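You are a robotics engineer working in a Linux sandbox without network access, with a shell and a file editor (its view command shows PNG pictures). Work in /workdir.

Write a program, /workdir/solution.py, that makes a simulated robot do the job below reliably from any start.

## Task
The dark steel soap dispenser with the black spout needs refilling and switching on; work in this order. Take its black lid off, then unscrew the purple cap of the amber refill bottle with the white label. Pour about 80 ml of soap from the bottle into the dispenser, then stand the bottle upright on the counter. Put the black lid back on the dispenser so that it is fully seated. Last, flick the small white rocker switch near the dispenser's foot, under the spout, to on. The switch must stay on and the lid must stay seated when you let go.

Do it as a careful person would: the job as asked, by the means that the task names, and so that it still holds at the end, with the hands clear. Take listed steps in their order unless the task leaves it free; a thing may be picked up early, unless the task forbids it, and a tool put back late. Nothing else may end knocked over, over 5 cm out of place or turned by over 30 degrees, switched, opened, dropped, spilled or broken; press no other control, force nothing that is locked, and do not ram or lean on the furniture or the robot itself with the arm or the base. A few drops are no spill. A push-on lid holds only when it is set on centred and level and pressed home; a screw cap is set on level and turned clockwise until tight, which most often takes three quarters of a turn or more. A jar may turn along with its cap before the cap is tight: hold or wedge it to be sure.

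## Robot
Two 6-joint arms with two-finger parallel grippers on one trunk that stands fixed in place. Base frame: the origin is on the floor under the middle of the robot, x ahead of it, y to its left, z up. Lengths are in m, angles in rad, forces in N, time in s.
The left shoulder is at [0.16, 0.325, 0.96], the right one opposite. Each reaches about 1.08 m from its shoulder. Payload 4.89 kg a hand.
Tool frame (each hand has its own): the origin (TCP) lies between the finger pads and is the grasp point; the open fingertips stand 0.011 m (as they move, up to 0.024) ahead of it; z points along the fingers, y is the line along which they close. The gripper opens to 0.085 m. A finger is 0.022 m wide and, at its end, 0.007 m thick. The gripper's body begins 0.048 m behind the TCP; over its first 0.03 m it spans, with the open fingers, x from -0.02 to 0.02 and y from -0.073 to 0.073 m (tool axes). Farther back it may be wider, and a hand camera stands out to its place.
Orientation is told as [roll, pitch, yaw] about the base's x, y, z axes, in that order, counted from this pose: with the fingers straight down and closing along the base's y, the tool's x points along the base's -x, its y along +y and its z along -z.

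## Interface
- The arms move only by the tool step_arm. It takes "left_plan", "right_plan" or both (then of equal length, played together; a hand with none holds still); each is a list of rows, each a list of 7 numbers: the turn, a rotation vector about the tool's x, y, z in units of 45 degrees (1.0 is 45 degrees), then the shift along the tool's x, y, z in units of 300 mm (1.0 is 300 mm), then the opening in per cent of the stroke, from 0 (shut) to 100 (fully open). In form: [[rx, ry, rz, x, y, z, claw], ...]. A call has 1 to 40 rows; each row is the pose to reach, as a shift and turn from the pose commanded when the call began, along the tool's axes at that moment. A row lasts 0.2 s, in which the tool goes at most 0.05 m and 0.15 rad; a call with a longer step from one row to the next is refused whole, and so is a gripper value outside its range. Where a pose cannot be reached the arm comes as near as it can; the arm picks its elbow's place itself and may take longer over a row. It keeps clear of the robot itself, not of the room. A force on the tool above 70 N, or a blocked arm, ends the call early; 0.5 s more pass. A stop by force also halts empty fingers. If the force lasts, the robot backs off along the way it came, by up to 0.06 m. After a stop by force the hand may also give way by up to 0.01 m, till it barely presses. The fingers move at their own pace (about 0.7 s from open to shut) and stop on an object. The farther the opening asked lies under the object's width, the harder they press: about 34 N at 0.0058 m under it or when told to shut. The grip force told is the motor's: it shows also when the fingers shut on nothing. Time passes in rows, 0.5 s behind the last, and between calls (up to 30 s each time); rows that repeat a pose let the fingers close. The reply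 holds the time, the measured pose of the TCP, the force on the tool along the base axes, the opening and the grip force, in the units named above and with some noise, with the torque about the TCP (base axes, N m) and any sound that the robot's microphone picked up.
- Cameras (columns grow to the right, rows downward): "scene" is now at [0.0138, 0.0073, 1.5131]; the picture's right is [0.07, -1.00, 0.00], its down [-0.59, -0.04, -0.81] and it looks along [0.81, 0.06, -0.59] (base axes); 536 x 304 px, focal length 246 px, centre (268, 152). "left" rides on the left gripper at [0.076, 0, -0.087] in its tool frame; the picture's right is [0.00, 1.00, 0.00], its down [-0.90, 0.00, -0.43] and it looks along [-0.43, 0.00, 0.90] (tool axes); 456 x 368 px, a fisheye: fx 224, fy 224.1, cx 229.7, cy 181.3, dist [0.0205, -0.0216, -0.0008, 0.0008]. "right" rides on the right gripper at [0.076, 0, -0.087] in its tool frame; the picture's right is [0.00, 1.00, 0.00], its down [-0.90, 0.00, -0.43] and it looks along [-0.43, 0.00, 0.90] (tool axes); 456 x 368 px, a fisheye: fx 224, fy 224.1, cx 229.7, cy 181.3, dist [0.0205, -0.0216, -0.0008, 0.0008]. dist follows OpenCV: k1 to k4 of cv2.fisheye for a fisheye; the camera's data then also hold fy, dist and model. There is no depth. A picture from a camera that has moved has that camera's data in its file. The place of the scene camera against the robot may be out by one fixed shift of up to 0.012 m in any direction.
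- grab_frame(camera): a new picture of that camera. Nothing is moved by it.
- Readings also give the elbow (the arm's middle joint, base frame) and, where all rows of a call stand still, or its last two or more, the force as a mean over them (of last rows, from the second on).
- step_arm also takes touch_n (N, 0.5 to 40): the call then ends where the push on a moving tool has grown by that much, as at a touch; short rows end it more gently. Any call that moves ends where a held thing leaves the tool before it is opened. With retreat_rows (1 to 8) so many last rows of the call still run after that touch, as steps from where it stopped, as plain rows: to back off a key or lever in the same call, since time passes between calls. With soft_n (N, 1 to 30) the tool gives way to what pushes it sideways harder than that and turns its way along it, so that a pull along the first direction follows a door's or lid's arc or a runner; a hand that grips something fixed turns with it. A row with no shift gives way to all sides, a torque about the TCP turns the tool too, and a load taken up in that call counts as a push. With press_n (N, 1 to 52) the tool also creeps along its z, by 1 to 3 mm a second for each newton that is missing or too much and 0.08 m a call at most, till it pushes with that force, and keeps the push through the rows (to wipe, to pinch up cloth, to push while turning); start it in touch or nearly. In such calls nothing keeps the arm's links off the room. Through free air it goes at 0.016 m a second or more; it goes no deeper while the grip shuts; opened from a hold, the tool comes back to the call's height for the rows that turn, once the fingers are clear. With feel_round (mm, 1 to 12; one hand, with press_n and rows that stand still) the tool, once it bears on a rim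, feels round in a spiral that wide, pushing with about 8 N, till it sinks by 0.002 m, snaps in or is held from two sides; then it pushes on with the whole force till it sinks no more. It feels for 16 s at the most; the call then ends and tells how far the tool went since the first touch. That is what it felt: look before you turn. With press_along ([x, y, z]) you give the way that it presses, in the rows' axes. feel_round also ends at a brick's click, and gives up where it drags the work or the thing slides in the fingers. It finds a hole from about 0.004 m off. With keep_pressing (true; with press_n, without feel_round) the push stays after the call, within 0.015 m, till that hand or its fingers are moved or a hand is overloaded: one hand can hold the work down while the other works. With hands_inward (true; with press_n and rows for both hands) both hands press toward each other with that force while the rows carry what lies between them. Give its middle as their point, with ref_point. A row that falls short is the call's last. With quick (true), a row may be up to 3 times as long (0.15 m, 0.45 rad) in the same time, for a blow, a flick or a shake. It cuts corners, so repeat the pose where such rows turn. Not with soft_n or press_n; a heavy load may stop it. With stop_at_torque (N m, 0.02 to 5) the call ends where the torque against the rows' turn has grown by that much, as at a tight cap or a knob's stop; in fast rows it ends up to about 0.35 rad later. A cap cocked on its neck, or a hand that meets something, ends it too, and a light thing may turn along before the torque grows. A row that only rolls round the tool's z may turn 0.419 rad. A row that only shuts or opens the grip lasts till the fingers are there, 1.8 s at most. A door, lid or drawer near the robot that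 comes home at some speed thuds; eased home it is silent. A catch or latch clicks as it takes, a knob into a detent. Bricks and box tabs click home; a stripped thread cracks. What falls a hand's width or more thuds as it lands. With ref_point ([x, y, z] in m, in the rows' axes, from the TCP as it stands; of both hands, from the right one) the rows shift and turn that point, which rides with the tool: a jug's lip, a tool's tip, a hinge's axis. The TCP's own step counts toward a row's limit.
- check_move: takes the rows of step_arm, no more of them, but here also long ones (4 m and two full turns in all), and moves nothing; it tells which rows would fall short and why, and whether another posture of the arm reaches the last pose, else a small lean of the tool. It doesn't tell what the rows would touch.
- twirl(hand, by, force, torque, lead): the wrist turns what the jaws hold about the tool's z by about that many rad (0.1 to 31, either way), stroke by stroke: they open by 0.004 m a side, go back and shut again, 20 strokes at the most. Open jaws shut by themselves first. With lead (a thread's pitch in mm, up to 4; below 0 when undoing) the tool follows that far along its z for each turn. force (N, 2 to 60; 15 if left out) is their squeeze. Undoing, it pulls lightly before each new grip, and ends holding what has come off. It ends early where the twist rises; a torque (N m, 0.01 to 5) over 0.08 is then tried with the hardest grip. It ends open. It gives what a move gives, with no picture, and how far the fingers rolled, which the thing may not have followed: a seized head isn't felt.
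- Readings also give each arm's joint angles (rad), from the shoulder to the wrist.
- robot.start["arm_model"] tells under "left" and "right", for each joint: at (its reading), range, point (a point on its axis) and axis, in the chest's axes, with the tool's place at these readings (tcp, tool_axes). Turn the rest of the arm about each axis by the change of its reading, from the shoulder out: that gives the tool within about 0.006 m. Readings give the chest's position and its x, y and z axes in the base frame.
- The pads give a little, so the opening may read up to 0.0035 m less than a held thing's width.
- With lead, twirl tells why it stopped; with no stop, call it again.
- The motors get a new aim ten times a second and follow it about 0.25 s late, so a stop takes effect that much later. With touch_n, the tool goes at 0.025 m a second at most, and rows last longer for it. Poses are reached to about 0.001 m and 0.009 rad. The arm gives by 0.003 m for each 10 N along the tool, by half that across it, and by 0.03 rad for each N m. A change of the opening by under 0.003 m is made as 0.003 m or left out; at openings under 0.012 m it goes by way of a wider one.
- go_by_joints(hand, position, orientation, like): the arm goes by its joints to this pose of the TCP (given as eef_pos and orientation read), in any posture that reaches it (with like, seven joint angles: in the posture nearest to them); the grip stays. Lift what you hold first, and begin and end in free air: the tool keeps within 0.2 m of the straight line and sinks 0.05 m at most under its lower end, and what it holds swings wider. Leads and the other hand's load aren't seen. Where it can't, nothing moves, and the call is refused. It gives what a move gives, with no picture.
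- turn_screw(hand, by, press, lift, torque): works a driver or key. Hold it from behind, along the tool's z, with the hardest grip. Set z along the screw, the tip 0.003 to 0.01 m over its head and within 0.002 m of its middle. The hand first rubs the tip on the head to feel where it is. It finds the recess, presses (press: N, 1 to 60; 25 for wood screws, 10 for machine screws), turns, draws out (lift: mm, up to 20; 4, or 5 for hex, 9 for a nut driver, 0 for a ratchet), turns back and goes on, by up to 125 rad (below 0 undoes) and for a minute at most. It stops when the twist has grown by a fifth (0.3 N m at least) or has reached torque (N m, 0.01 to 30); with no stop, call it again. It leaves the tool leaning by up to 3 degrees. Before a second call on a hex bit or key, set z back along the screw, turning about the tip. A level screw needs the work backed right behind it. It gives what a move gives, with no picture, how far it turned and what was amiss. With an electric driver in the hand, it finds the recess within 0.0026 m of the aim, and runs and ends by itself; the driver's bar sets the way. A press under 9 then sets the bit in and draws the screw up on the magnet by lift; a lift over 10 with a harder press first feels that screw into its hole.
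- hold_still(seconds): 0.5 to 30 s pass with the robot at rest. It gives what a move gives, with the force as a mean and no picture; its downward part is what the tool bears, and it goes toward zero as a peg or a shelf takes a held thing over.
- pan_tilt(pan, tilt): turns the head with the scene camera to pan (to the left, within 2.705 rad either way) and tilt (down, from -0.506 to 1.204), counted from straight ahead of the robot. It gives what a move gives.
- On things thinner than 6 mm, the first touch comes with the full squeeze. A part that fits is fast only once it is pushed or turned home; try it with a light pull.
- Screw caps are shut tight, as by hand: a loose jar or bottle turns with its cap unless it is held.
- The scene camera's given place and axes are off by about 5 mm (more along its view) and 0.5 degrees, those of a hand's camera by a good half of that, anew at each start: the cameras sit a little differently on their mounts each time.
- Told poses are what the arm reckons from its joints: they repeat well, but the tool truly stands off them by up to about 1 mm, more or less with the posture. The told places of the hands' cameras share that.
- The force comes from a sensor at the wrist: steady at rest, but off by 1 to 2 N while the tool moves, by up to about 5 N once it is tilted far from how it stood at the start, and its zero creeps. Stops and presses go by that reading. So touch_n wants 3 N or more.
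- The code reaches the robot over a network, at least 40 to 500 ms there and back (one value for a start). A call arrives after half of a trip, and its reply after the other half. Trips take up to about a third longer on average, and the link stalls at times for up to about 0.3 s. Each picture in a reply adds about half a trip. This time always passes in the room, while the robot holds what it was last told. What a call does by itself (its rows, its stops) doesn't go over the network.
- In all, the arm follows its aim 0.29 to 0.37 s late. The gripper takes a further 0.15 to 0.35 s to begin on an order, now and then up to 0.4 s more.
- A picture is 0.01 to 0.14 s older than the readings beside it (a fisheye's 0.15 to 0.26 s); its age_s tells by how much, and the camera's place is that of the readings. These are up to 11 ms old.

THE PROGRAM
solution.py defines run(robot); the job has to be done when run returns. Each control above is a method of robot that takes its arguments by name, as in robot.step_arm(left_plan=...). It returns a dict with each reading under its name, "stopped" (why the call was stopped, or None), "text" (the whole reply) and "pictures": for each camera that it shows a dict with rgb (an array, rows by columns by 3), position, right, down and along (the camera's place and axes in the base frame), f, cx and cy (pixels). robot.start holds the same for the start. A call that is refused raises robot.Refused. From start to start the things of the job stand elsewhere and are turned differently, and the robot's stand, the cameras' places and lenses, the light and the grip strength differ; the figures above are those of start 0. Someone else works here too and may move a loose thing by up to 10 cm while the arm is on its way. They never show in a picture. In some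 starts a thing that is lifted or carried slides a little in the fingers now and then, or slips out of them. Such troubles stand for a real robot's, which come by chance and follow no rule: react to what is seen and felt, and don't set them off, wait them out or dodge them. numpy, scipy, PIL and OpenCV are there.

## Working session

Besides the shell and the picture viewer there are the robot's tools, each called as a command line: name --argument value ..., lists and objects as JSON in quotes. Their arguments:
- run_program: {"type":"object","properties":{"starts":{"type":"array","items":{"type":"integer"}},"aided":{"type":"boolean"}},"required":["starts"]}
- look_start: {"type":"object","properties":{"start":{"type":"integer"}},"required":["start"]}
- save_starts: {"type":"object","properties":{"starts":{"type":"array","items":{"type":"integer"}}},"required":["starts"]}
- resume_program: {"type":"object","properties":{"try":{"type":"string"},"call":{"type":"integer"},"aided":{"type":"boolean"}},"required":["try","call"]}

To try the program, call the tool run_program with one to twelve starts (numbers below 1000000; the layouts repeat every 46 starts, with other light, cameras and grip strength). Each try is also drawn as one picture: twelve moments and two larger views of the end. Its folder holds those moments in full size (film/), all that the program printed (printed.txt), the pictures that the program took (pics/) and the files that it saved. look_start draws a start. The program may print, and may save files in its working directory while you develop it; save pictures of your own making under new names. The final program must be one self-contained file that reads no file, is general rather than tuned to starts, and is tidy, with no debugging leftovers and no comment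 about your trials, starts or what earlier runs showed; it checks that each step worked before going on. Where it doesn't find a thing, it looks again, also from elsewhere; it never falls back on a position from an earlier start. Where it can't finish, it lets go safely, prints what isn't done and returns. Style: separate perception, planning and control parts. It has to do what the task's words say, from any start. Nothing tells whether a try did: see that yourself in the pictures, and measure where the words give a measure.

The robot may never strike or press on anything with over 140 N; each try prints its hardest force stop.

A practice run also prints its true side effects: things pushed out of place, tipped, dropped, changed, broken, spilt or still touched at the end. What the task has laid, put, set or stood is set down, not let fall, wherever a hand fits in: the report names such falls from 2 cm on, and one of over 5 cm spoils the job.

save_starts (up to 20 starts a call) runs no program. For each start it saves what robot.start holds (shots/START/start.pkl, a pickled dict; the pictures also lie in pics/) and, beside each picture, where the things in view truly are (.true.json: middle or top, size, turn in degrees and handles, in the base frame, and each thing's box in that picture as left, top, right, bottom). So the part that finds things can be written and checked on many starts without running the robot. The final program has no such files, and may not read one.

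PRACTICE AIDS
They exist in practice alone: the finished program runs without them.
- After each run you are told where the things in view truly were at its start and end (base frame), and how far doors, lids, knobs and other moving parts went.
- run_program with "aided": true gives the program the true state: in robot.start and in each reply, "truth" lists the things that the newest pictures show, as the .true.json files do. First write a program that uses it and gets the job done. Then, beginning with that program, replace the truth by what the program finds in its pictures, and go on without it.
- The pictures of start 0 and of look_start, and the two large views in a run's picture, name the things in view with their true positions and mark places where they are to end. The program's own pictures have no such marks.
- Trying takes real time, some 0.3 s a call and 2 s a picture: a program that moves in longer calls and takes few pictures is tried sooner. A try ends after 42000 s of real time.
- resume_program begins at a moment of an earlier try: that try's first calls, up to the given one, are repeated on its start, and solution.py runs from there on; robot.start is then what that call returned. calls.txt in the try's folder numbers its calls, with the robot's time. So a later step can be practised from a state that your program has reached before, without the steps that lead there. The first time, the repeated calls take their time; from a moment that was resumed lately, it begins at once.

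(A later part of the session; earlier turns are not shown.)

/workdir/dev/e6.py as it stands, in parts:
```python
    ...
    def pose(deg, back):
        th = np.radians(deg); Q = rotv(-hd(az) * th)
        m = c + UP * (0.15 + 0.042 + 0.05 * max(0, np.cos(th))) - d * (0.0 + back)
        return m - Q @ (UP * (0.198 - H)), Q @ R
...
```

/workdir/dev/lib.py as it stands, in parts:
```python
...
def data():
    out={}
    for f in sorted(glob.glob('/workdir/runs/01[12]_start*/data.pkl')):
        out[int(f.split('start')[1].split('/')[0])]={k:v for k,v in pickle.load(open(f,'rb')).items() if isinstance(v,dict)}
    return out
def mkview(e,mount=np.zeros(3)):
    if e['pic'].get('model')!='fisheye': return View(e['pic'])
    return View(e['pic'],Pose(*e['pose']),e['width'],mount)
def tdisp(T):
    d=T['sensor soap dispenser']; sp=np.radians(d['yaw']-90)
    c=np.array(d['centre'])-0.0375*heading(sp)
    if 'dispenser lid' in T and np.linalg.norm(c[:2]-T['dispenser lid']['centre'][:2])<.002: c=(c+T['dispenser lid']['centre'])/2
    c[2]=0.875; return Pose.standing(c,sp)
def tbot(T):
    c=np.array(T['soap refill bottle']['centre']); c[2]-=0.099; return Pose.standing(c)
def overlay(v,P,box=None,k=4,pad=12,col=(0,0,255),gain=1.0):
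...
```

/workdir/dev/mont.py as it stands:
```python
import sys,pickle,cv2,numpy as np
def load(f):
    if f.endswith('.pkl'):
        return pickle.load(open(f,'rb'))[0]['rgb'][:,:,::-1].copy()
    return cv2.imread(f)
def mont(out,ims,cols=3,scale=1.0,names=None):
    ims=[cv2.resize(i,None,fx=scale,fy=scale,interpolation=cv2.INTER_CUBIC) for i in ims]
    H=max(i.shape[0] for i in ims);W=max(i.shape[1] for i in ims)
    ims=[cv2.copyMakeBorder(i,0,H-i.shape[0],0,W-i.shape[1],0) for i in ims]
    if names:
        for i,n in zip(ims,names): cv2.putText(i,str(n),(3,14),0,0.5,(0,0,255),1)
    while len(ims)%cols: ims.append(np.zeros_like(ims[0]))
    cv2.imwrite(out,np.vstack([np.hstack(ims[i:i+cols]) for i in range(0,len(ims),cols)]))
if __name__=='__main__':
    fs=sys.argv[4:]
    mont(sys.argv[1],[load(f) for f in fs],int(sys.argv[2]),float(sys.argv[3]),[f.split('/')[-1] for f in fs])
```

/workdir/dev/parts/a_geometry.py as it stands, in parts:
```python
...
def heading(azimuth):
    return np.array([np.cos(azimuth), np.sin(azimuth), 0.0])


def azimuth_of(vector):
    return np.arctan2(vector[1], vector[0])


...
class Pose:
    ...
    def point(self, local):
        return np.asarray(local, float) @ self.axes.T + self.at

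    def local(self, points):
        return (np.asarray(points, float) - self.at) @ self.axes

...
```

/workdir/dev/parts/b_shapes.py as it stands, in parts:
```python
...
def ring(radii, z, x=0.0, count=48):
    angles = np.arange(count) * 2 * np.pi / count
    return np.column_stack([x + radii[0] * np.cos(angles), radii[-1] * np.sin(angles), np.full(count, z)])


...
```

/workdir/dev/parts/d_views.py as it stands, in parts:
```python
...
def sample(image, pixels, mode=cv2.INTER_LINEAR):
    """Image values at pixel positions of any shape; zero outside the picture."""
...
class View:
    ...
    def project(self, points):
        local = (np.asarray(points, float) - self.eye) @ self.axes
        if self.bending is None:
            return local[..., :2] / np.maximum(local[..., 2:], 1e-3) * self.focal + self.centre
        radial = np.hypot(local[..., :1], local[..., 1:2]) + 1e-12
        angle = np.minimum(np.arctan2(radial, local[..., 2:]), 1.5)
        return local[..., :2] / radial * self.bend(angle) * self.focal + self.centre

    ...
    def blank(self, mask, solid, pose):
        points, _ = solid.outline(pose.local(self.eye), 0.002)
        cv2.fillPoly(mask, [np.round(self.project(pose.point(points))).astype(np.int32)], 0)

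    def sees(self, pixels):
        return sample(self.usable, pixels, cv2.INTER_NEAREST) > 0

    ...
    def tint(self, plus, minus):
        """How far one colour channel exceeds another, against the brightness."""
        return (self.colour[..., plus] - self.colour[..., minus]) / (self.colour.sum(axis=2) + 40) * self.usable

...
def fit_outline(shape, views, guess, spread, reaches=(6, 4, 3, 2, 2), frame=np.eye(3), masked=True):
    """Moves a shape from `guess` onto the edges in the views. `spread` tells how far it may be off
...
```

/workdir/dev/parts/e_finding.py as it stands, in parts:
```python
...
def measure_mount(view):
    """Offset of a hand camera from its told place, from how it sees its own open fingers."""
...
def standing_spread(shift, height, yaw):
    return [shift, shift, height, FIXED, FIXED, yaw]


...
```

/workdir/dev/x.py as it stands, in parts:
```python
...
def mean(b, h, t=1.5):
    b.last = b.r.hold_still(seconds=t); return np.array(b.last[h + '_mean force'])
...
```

View /workdir/v/a.png

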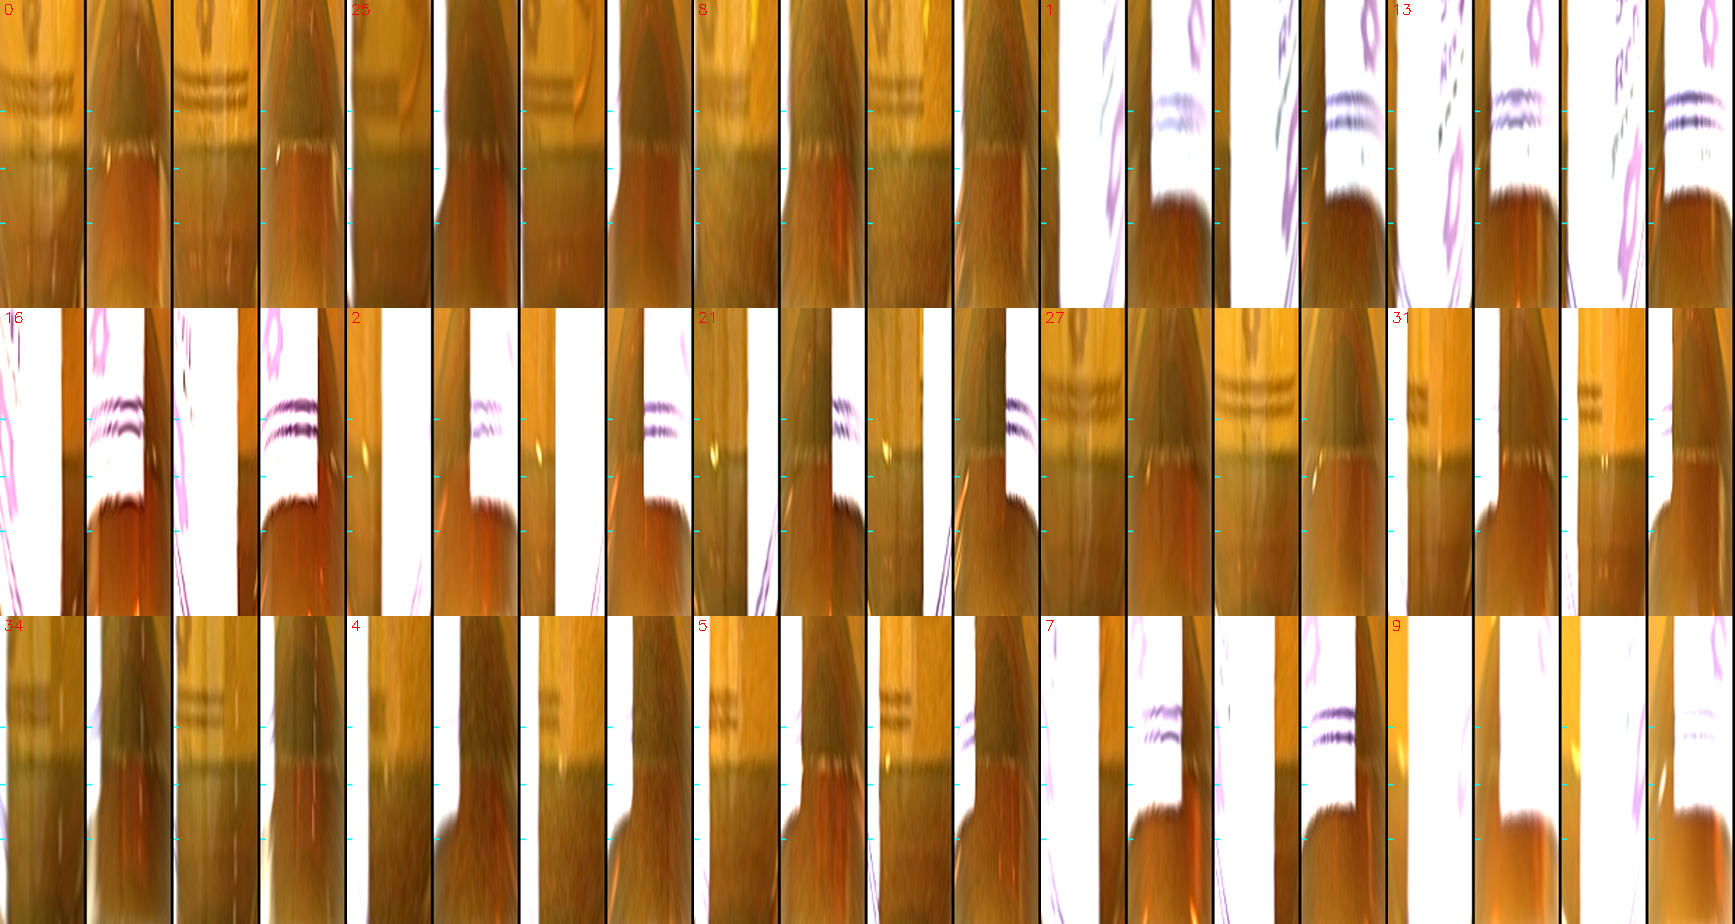

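```bash
cd /workdir/dev; cat > parts/f_soap.py <<'E'

def measure_level(sightings):
    """Height of the soap over the bottle's foot, and the evidence for it, from (view, bottle pose) pairs.
    Under the level the far wall looks darker and the near wall redder; the label is left out."""
    heights = np.arange(0.0, 0.13, 0.00025)
    evidence = np.zeros(len(heights))
    for view, bottle in sightings:
        away = azimuth_of(-bottle.local(view.eye))
        for side, mix in ((0.0, np.array([0.5, 0.5, 0.0])), (np.pi, np.array([-1.5, 1.5, 0.0]))):
            angles = away + side + deg(np.linspace(-70, 70, 40) if side == 0 else np.linspace(-50, 50, 20))
            wall = np.stack(np.broadcast_arrays(0.0315 * np.cos(angles), 0.0315 * np.sin(angles), heights[:, None]), axis=-1)
            pixels = view.project(bottle.point(wall))
            tone = np.log(sample(view.colour, pixels) + 10) @ mix
            glass = ndimage.minimum_filter(sample(view.tint(RED, BLUE), pixels) > 0.17, (25, 3))
            step = np.minimum(*[np.roll(tone, -span, axis=0) - np.roll(tone, span, axis=0) for span in (4, 9)])
            evidence += (np.clip(step, -0.25, 0.25) * glass).sum(axis=1)
    evidence[:12] = evidence[-12:] = 0
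    best = evidence.argmax()
    near = slice(max(best - 8, 0), best + 9)
    weights = np.maximum(evidence[near] - 0.6 * evidence[best], 1e-9)
    return float(np.average(heights[near], weights=weights)), float(evidence[best])

E
cat > /tmp/t.py <<'E'
exec(open('/workdir/dev/lib.py').read())
D=data()
for s,d in D.items():
    m=measure_mount(mkview(d['sr'])); S=[]
    for k in ('br0','br1'):
        v=mkview(d[k],m); B=tbot(d['br0']['truth'])
        S.append((v,fit_outline(CAPPED_BOTTLE,[v],B,standing_spread(.01,.002,FIXED),(4,3,2,2)).pose))
    print(s,[np.round(np.array(measure_level(x))*[1e3,1],1).tolist() for x in([S[0]],[S[1]],S)])
E
python3 /tmp/t.py
```

```text
0 [[33.4, 6.7], [34.2, 8.8], [33.9, 14.9]]
25 [[33.2, 5.1], [33.7, 7.4], [33.6, 12.4]]
8 [[33.4, 6.2], [33.5, 8.1], [33.5, 14.3]]
1 [[126.5, 3.1], [118.8, 4.4], [126.4, 6.0]]
13 [[122.9, 3.9], [119.2, 4.4], [122.1, 6.3]]
16 [[85.3, 2.4], [119.6, 4.3], [121.2, 4.9]]
2 [[104.3, 2.8], [124.1, 4.4], [126.1, 5.4]]
21 [[32.9, 3.3], [33.9, 4.6], [33.6, 7.4]]
27 [[33.6, 7.0], [34.2, 8.9], [34.0, 15.8]]
31 [[33.2, 5.8], [33.7, 7.7], [33.5, 13.3]]
34 [[34.7, 6.5], [33.6, 8.9], [34.0, 14.6]]
4 [[32.9, 4.6], [33.3, 6.4], [33.2, 10.9]]
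5 [[33.5, 6.5], [34.2, 8.5], [34.0, 14.9]]
7 [[33.2, 2.2], [33.7, 2.4], [33.5, 4.6]]
9 [[126.0, 3.0], [107.3, 2.0], [119.0, 3.0]]
```

```bash
cd /workdir/dev; cat > /tmp/t.py <<'E'
exec(open('/workdir/dev/lib.py').read())
D=data(); ims=[]
for s,d in D.items():
    m=measure_mount(mkview(d['sr'])); V=[mkview(d[k],m) for k in ('br0','br1','br2')]
    B=tbot(d['br0']['truth']); P=fit_outline(CAPPED_BOTTLE,V,B,standing_spread(.01,.001,FIXED),(4,3,2,2)); P2=fit_outline(CAPPED_BOTTLE,V[2:],B,standing_spread(.01,.001,FIXED),(4,3,2,2))
    print(s,np.round((P.pose.at-B.at)*1e3,1),np.round((P2.pose.at-B.at)*1e3,1),round(P2.score,2),[np.round(np.array(measure_level([(v,P.pose) for v in x]))*[1e3,1],1).tolist() for x in(V[2:],V[1:])])
    if s in(1,13,16,9,2,8): ims.append(overlay(V[2],P.pose.point(ring([.0315],.0337,count=24)),(110,0,350,330),1.5,gain=1.4))
mont('/workdir/v/a.png',ims,6)
E
python3 /tmp/t.py
```

```text
0 [ 0.2  0.2 -0.4] [ 0.1  0.4 -0.3] 0.74 [[47.8, 5.1], [33.8, 12.7]]
25 [ 0.2  0.4 -0.4] [ 0.3  0.2 -0.1] 0.61 [[34.5, 5.4], [34.0, 12.6]]
8 [-1.5 -1.3 -1.1] [-1.4 -1.2 -0.6] 0.55 [[33.9, 5.7], [33.6, 13.5]]
1 [ 0.3 -0.3  0.4] [ 0.2 -0.1  0.1] 0.59 [[33.5, 2.7], [117.9, 6.6]]
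13 [ 0.1 -0.   1. ] [-0.4 -0.5  0.1] 0.64 [[101.2, 3.4], [118.7, 3.7]]
16 [ 0.3 -1.9 -1.4] [2.2 0.2 0.2] 0.36 [[109.0, 3.0], [120.4, 4.1]]
2 [-0.7 -0.5 -0.5] [-1.2 -0.9 -0.6] 0.55 [[125.6, 4.9], [125.5, 9.1]]
21 [ 0.  -0.2  0.8] [-0.3 -0.3  0.3] 0.58 [[34.0, 4.4], [33.7, 8.8]]
27 [0.1 0.3 0.5] [0.1 0.2 0.5] 0.69 [[48.1, 4.8], [34.0, 13.2]]
31 [-0.7 -0.5 -0.9] [-0.4 -0.4 -0.7] 0.6 [[34.1, 3.0], [33.7, 9.7]]
34 [ 0.  -0.4 -0.3] [-0.5 -0.3 -1.1] 0.61 [[34.1, 6.1], [34.2, 14.7]]
4 [-0.3  0.9 -0.1] [-0.2  0.9 -0.2] 0.54 [[34.0, 2.2], [33.5, 8.3]]
5 [-0.9 -0.7 -1.1] [-1. -1. -1.] 0.69 [[34.4, 5.8], [34.1, 14.6]]
7 [-0.1 -0.7 -0.9] [ 0.2 -1.  -0.7] 0.54 [[95.1, 2.3], [34.6, 3.7]]
9 [ 0.3 -0.2 -0.3] [ 0.5 -0.  -0.2] 0.62 [[116.8, 2.1], [117.2, 3.2]]
```

View /workdir/v/a.png

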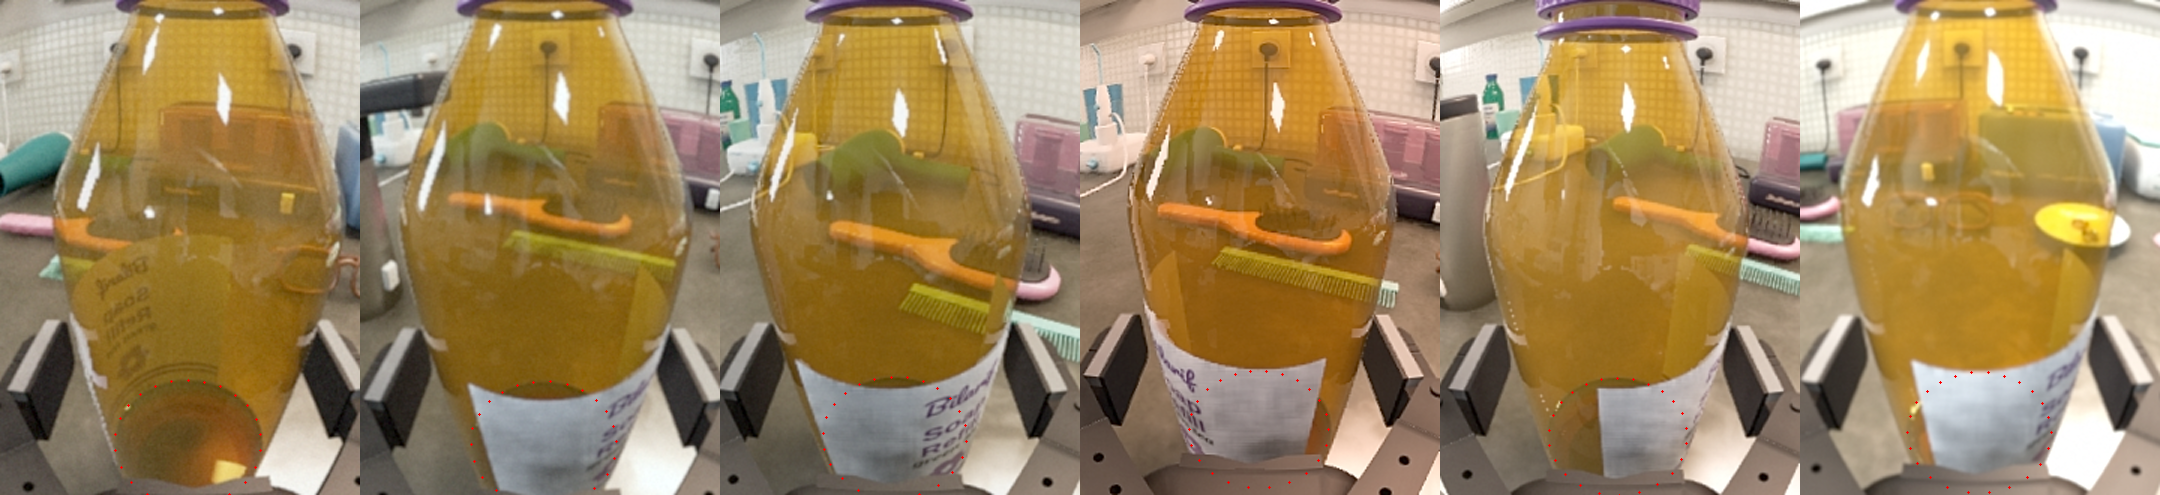

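```bash
cd /workdir/dev; cat > /tmp/t.py <<'E'
exec(open('/workdir/dev/lib.py').read())
D=data(); ims=[]
xs=np.arange(1.2,.5,-.002); ys=np.arange(.62,-.6,-.002); G=np.stack(np.broadcast_arrays(xs[:,None],ys[None],.875),-1)
for s in (8,25,2,13):
    d=D[s]
    for k in ('scene','sl','sr'):
        v=mkview(d[k]); uv=v.project(G); ims.append((sample(v.rgb,uv)*v.sees(uv)[...,None])[:,:,::-1].copy())
mont('/workdir/v/a.png',ims,3,1)
E
python3 /tmp/t.py
```

```text
(no output)
```

View /workdir/v/a.png

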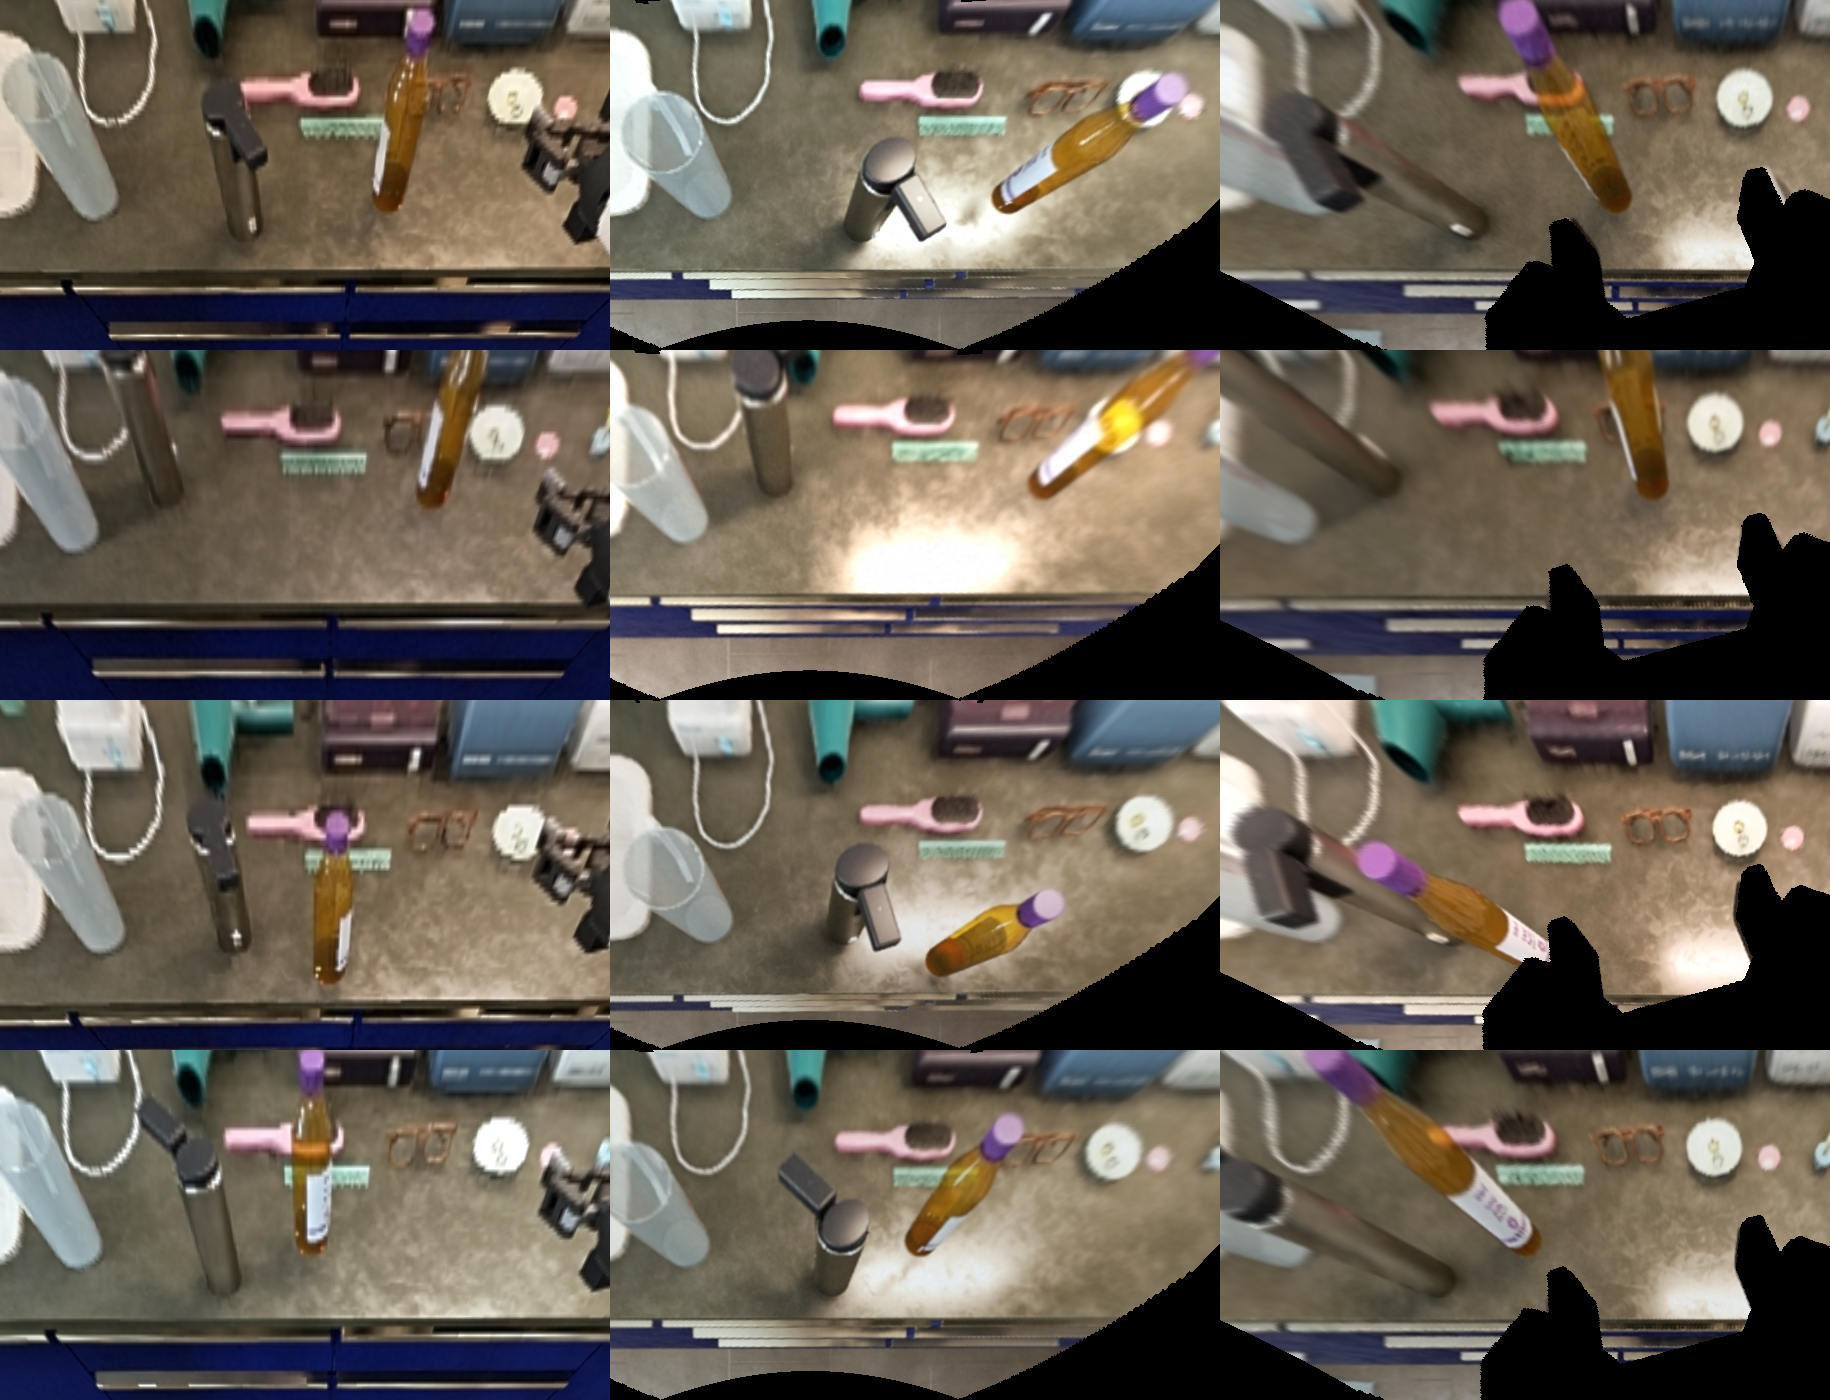

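```bash
cd /workdir/dev; cat > parts/g_counter.py <<'E'

class Counter:
    """A map of the counter top: where it is bare, where it ends, and how high the clutter stands."""

    CELL, TALL = 0.005, 0.30

    def __init__(self, views, level, things):
        """`things` are (shape, pose) pairs of the job's own things, which are left out of the map."""
        self.level = level
        self.corner = np.array([0.35, -0.85, level])
        rows, columns = np.indices((200, 340))
        self.cells = self.corner + self.CELL * np.stack([rows, columns, 0 * rows], axis=-1)
        feet = np.array([pose.at for _, pose in things])
        from_feet = np.linalg.norm(self.cells[:, :, None, :2] - feet[:, :2], axis=-1).min(axis=-1)
        flats = [self.flatten(view, things) for view in views]
        inside = self.behind_edge(flats, feet)
        plains = [self.plain(image, known, inside & (from_feet < 0.2)) & inside for image, known in flats]
        hidden = ~np.any([known for _, known in flats], axis=0)
        bare = np.any(plains, axis=0) | (from_feet < 0.045) | (hidden & (from_feet < 0.12))
        bare = ndimage.binary_opening(ndimage.binary_closing(bare, np.ones((2, 2))), iterations=3) & inside
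        self.room = ndimage.distance_transform_edt(bare) * self.CELL
        self.top = np.where(inside, np.where(bare, 0.0, self.carve(views, plains)), -0.02)
        self.levels = np.array([-0.001, 0.02, 0.04, 0.06, 0.09, 0.12, 0.16, 0.2, 0.25, self.TALL + 0.001])
        self.distances = np.array([ndimage.distance_transform_edt(self.top <= low) for low in np.r_[-0.01, 0.001, self.levels[1:-1]]]) * self.CELL

    def flatten(self, view, things):
        """The view as if from straight above, and the cells that it shows."""
        mask = view.usable.copy()
        for shape, pose in things:
            for part in shape.parts:
                if isinstance(part, Solid):
                    view.blank(mask, part, pose)
        pixels = view.project(self.cells)
        return sample(view.colour, pixels), sample(cv2.erode(mask, np.ones((5, 5))), pixels, cv2.INTER_NEAREST) > 0

    def behind_edge(self, flats, feet):
        """The cells beyond the front edge: the first long straight line between the things and the robot."""
        band = np.abs(self.cells[..., 1] - feet[:, 1].mean()) < 0.35
        steps, weights = [], []
        for image, known in flats:
            step = np.linalg.norm(np.gradient(np.log(image + 30), axis=0), axis=-1)
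            steps.append((step / (step + 0.1))[known & band])
            weights.append(self.cells[known & band])
        steps, spots = np.concatenate(steps), np.vstack(weights)

        def profile(direction):
            bins = np.maximum(np.round(spots @ direction / self.CELL).astype(int), 0)
            return np.bincount(bins, steps) / (np.bincount(bins) + 20)

        inward = max((heading(angle) for angle in deg(np.arange(-20, 21))), key=lambda way: np.square(np.diff(profile(way))).sum())
        lines = profile(inward)[:int(((feet @ inward).min() - 0.03) / self.CELL)]
        self.edge = np.nonzero(lines > 0.55 * lines.max())[0].max() * self.CELL
        return self.cells @ inward > self.edge

    @staticmethod
    def plain(image, known, seed):
        """The cells that have the counter's own colour; glare may brighten it."""
        if (known & seed).sum() < 50:
            return np.zeros_like(known)
        tone = np.log(image + 15)
        light = tone.mean(axis=-1)
        usual = known & seed & (light <= np.percentile(light[known & seed], 60))
        hue = tone - light[..., None]
        off_hue = np.linalg.norm(hue - np.median(hue[usual], axis=0), axis=-1)
        off_light = light - np.median(light[usual])
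        rough = np.hypot(*np.gradient(light))
        return known & (off_hue < 0.085) & (off_light > -0.45) & (off_light < 0.6) & (rough < 0.11)

    def carve(self, views, plains):
        """For each cell, the lowest height over which some view looks past it onto bare counter."""
        top = np.full(self.cells.shape[:2], self.TALL)
        for view, plain in zip(views, plains):
            plain = ndimage.binary_opening(plain, iterations=1).astype(np.uint8)
            for height in np.arange(0.01, min(self.TALL, 0.8 * (view.eye[2] - self.level)), 0.01):
                stretch = (view.eye[2] - self.level) / (view.eye[2] - self.level - height)
                hits = (view.eye + (self.cells - view.eye) * stretch - self.corner) / self.CELL
                top = np.where(sample(plain, hits[..., 1::-1], cv2.INTER_NEAREST) > 0, np.minimum(top, height), top)
        return ndimage.median_filter(top, 3)

    def index(self, points):
        cell = np.round((points[..., :2] - self.corner[:2]) / self.CELL).astype(int)
        return np.clip(cell[..., 0], 0, self.top.shape[0] - 1), np.clip(cell[..., 1], 0, self.top.shape[1] - 1)

    def room_at(self, points):
        """Distance to the nearest clutter or edge."""
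        return self.room[self.index(np.asarray(points))]

    def distance(self, points):
        """Distance of points in space from the counter and all that stands on it."""
        rows, columns = self.index(points)
        above = np.maximum(points[:, 2] - self.level - self.levels[:, None], 0)
        return np.hypot(self.distances[:, rows, columns], above).min(axis=0)

E
cat > /tmp/t.py <<'E'
exec(open('/workdir/dev/lib.py').read())
D=data(); ims=[]; L={r[0]:r for r in pickle.load(open('/workdir/dev/layouts.pkl','rb'))}; out=[]
for s,d in D.items():
    t=time.time(); V=[mkview(d[k]) for k in ('scene','sl','sr')]
    C=Counter(V,.875,[(CLOSED_DISPENSER,tdisp(d['dl1']['truth'])),(CAPPED_BOTTLE,tbot(d['br0']['truth']))])
    out.append((s,round(C.edge-L[s][4][0]+.38,3)))
    im=cv2.applyColorMap((np.clip(C.top,0,.3)/.3*255).astype(np.uint8),cv2.COLORMAP_JET); im[C.top<0]=0; im[C.top==0]=200
    ims.append(im[::-1,::-1].copy())
print(out,time.time()-t)
mont('/workdir/v/a.png',ims,5,1.1,list(D))
E
python3 /tmp/t.py
```

```text
[(0, np.float64(0.02)), (25, np.float64(0.015)), (8, np.float64(0.015)), (1, np.float64(0.025)), (13, np.float64(0.02)), (16, np.float64(0.015)), (2, np.float64(0.015)), (21, np.float64(0.015)), (27, np.float64(0.015)), (31, np.float64(0.02)), (34, np.float64(0.0)), (4, np.float64(0.015)), (5, np.float64(0.015)), (7, np.float64(0.01)), (9, np.float64(0.015))] 0.2565321922302246
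```

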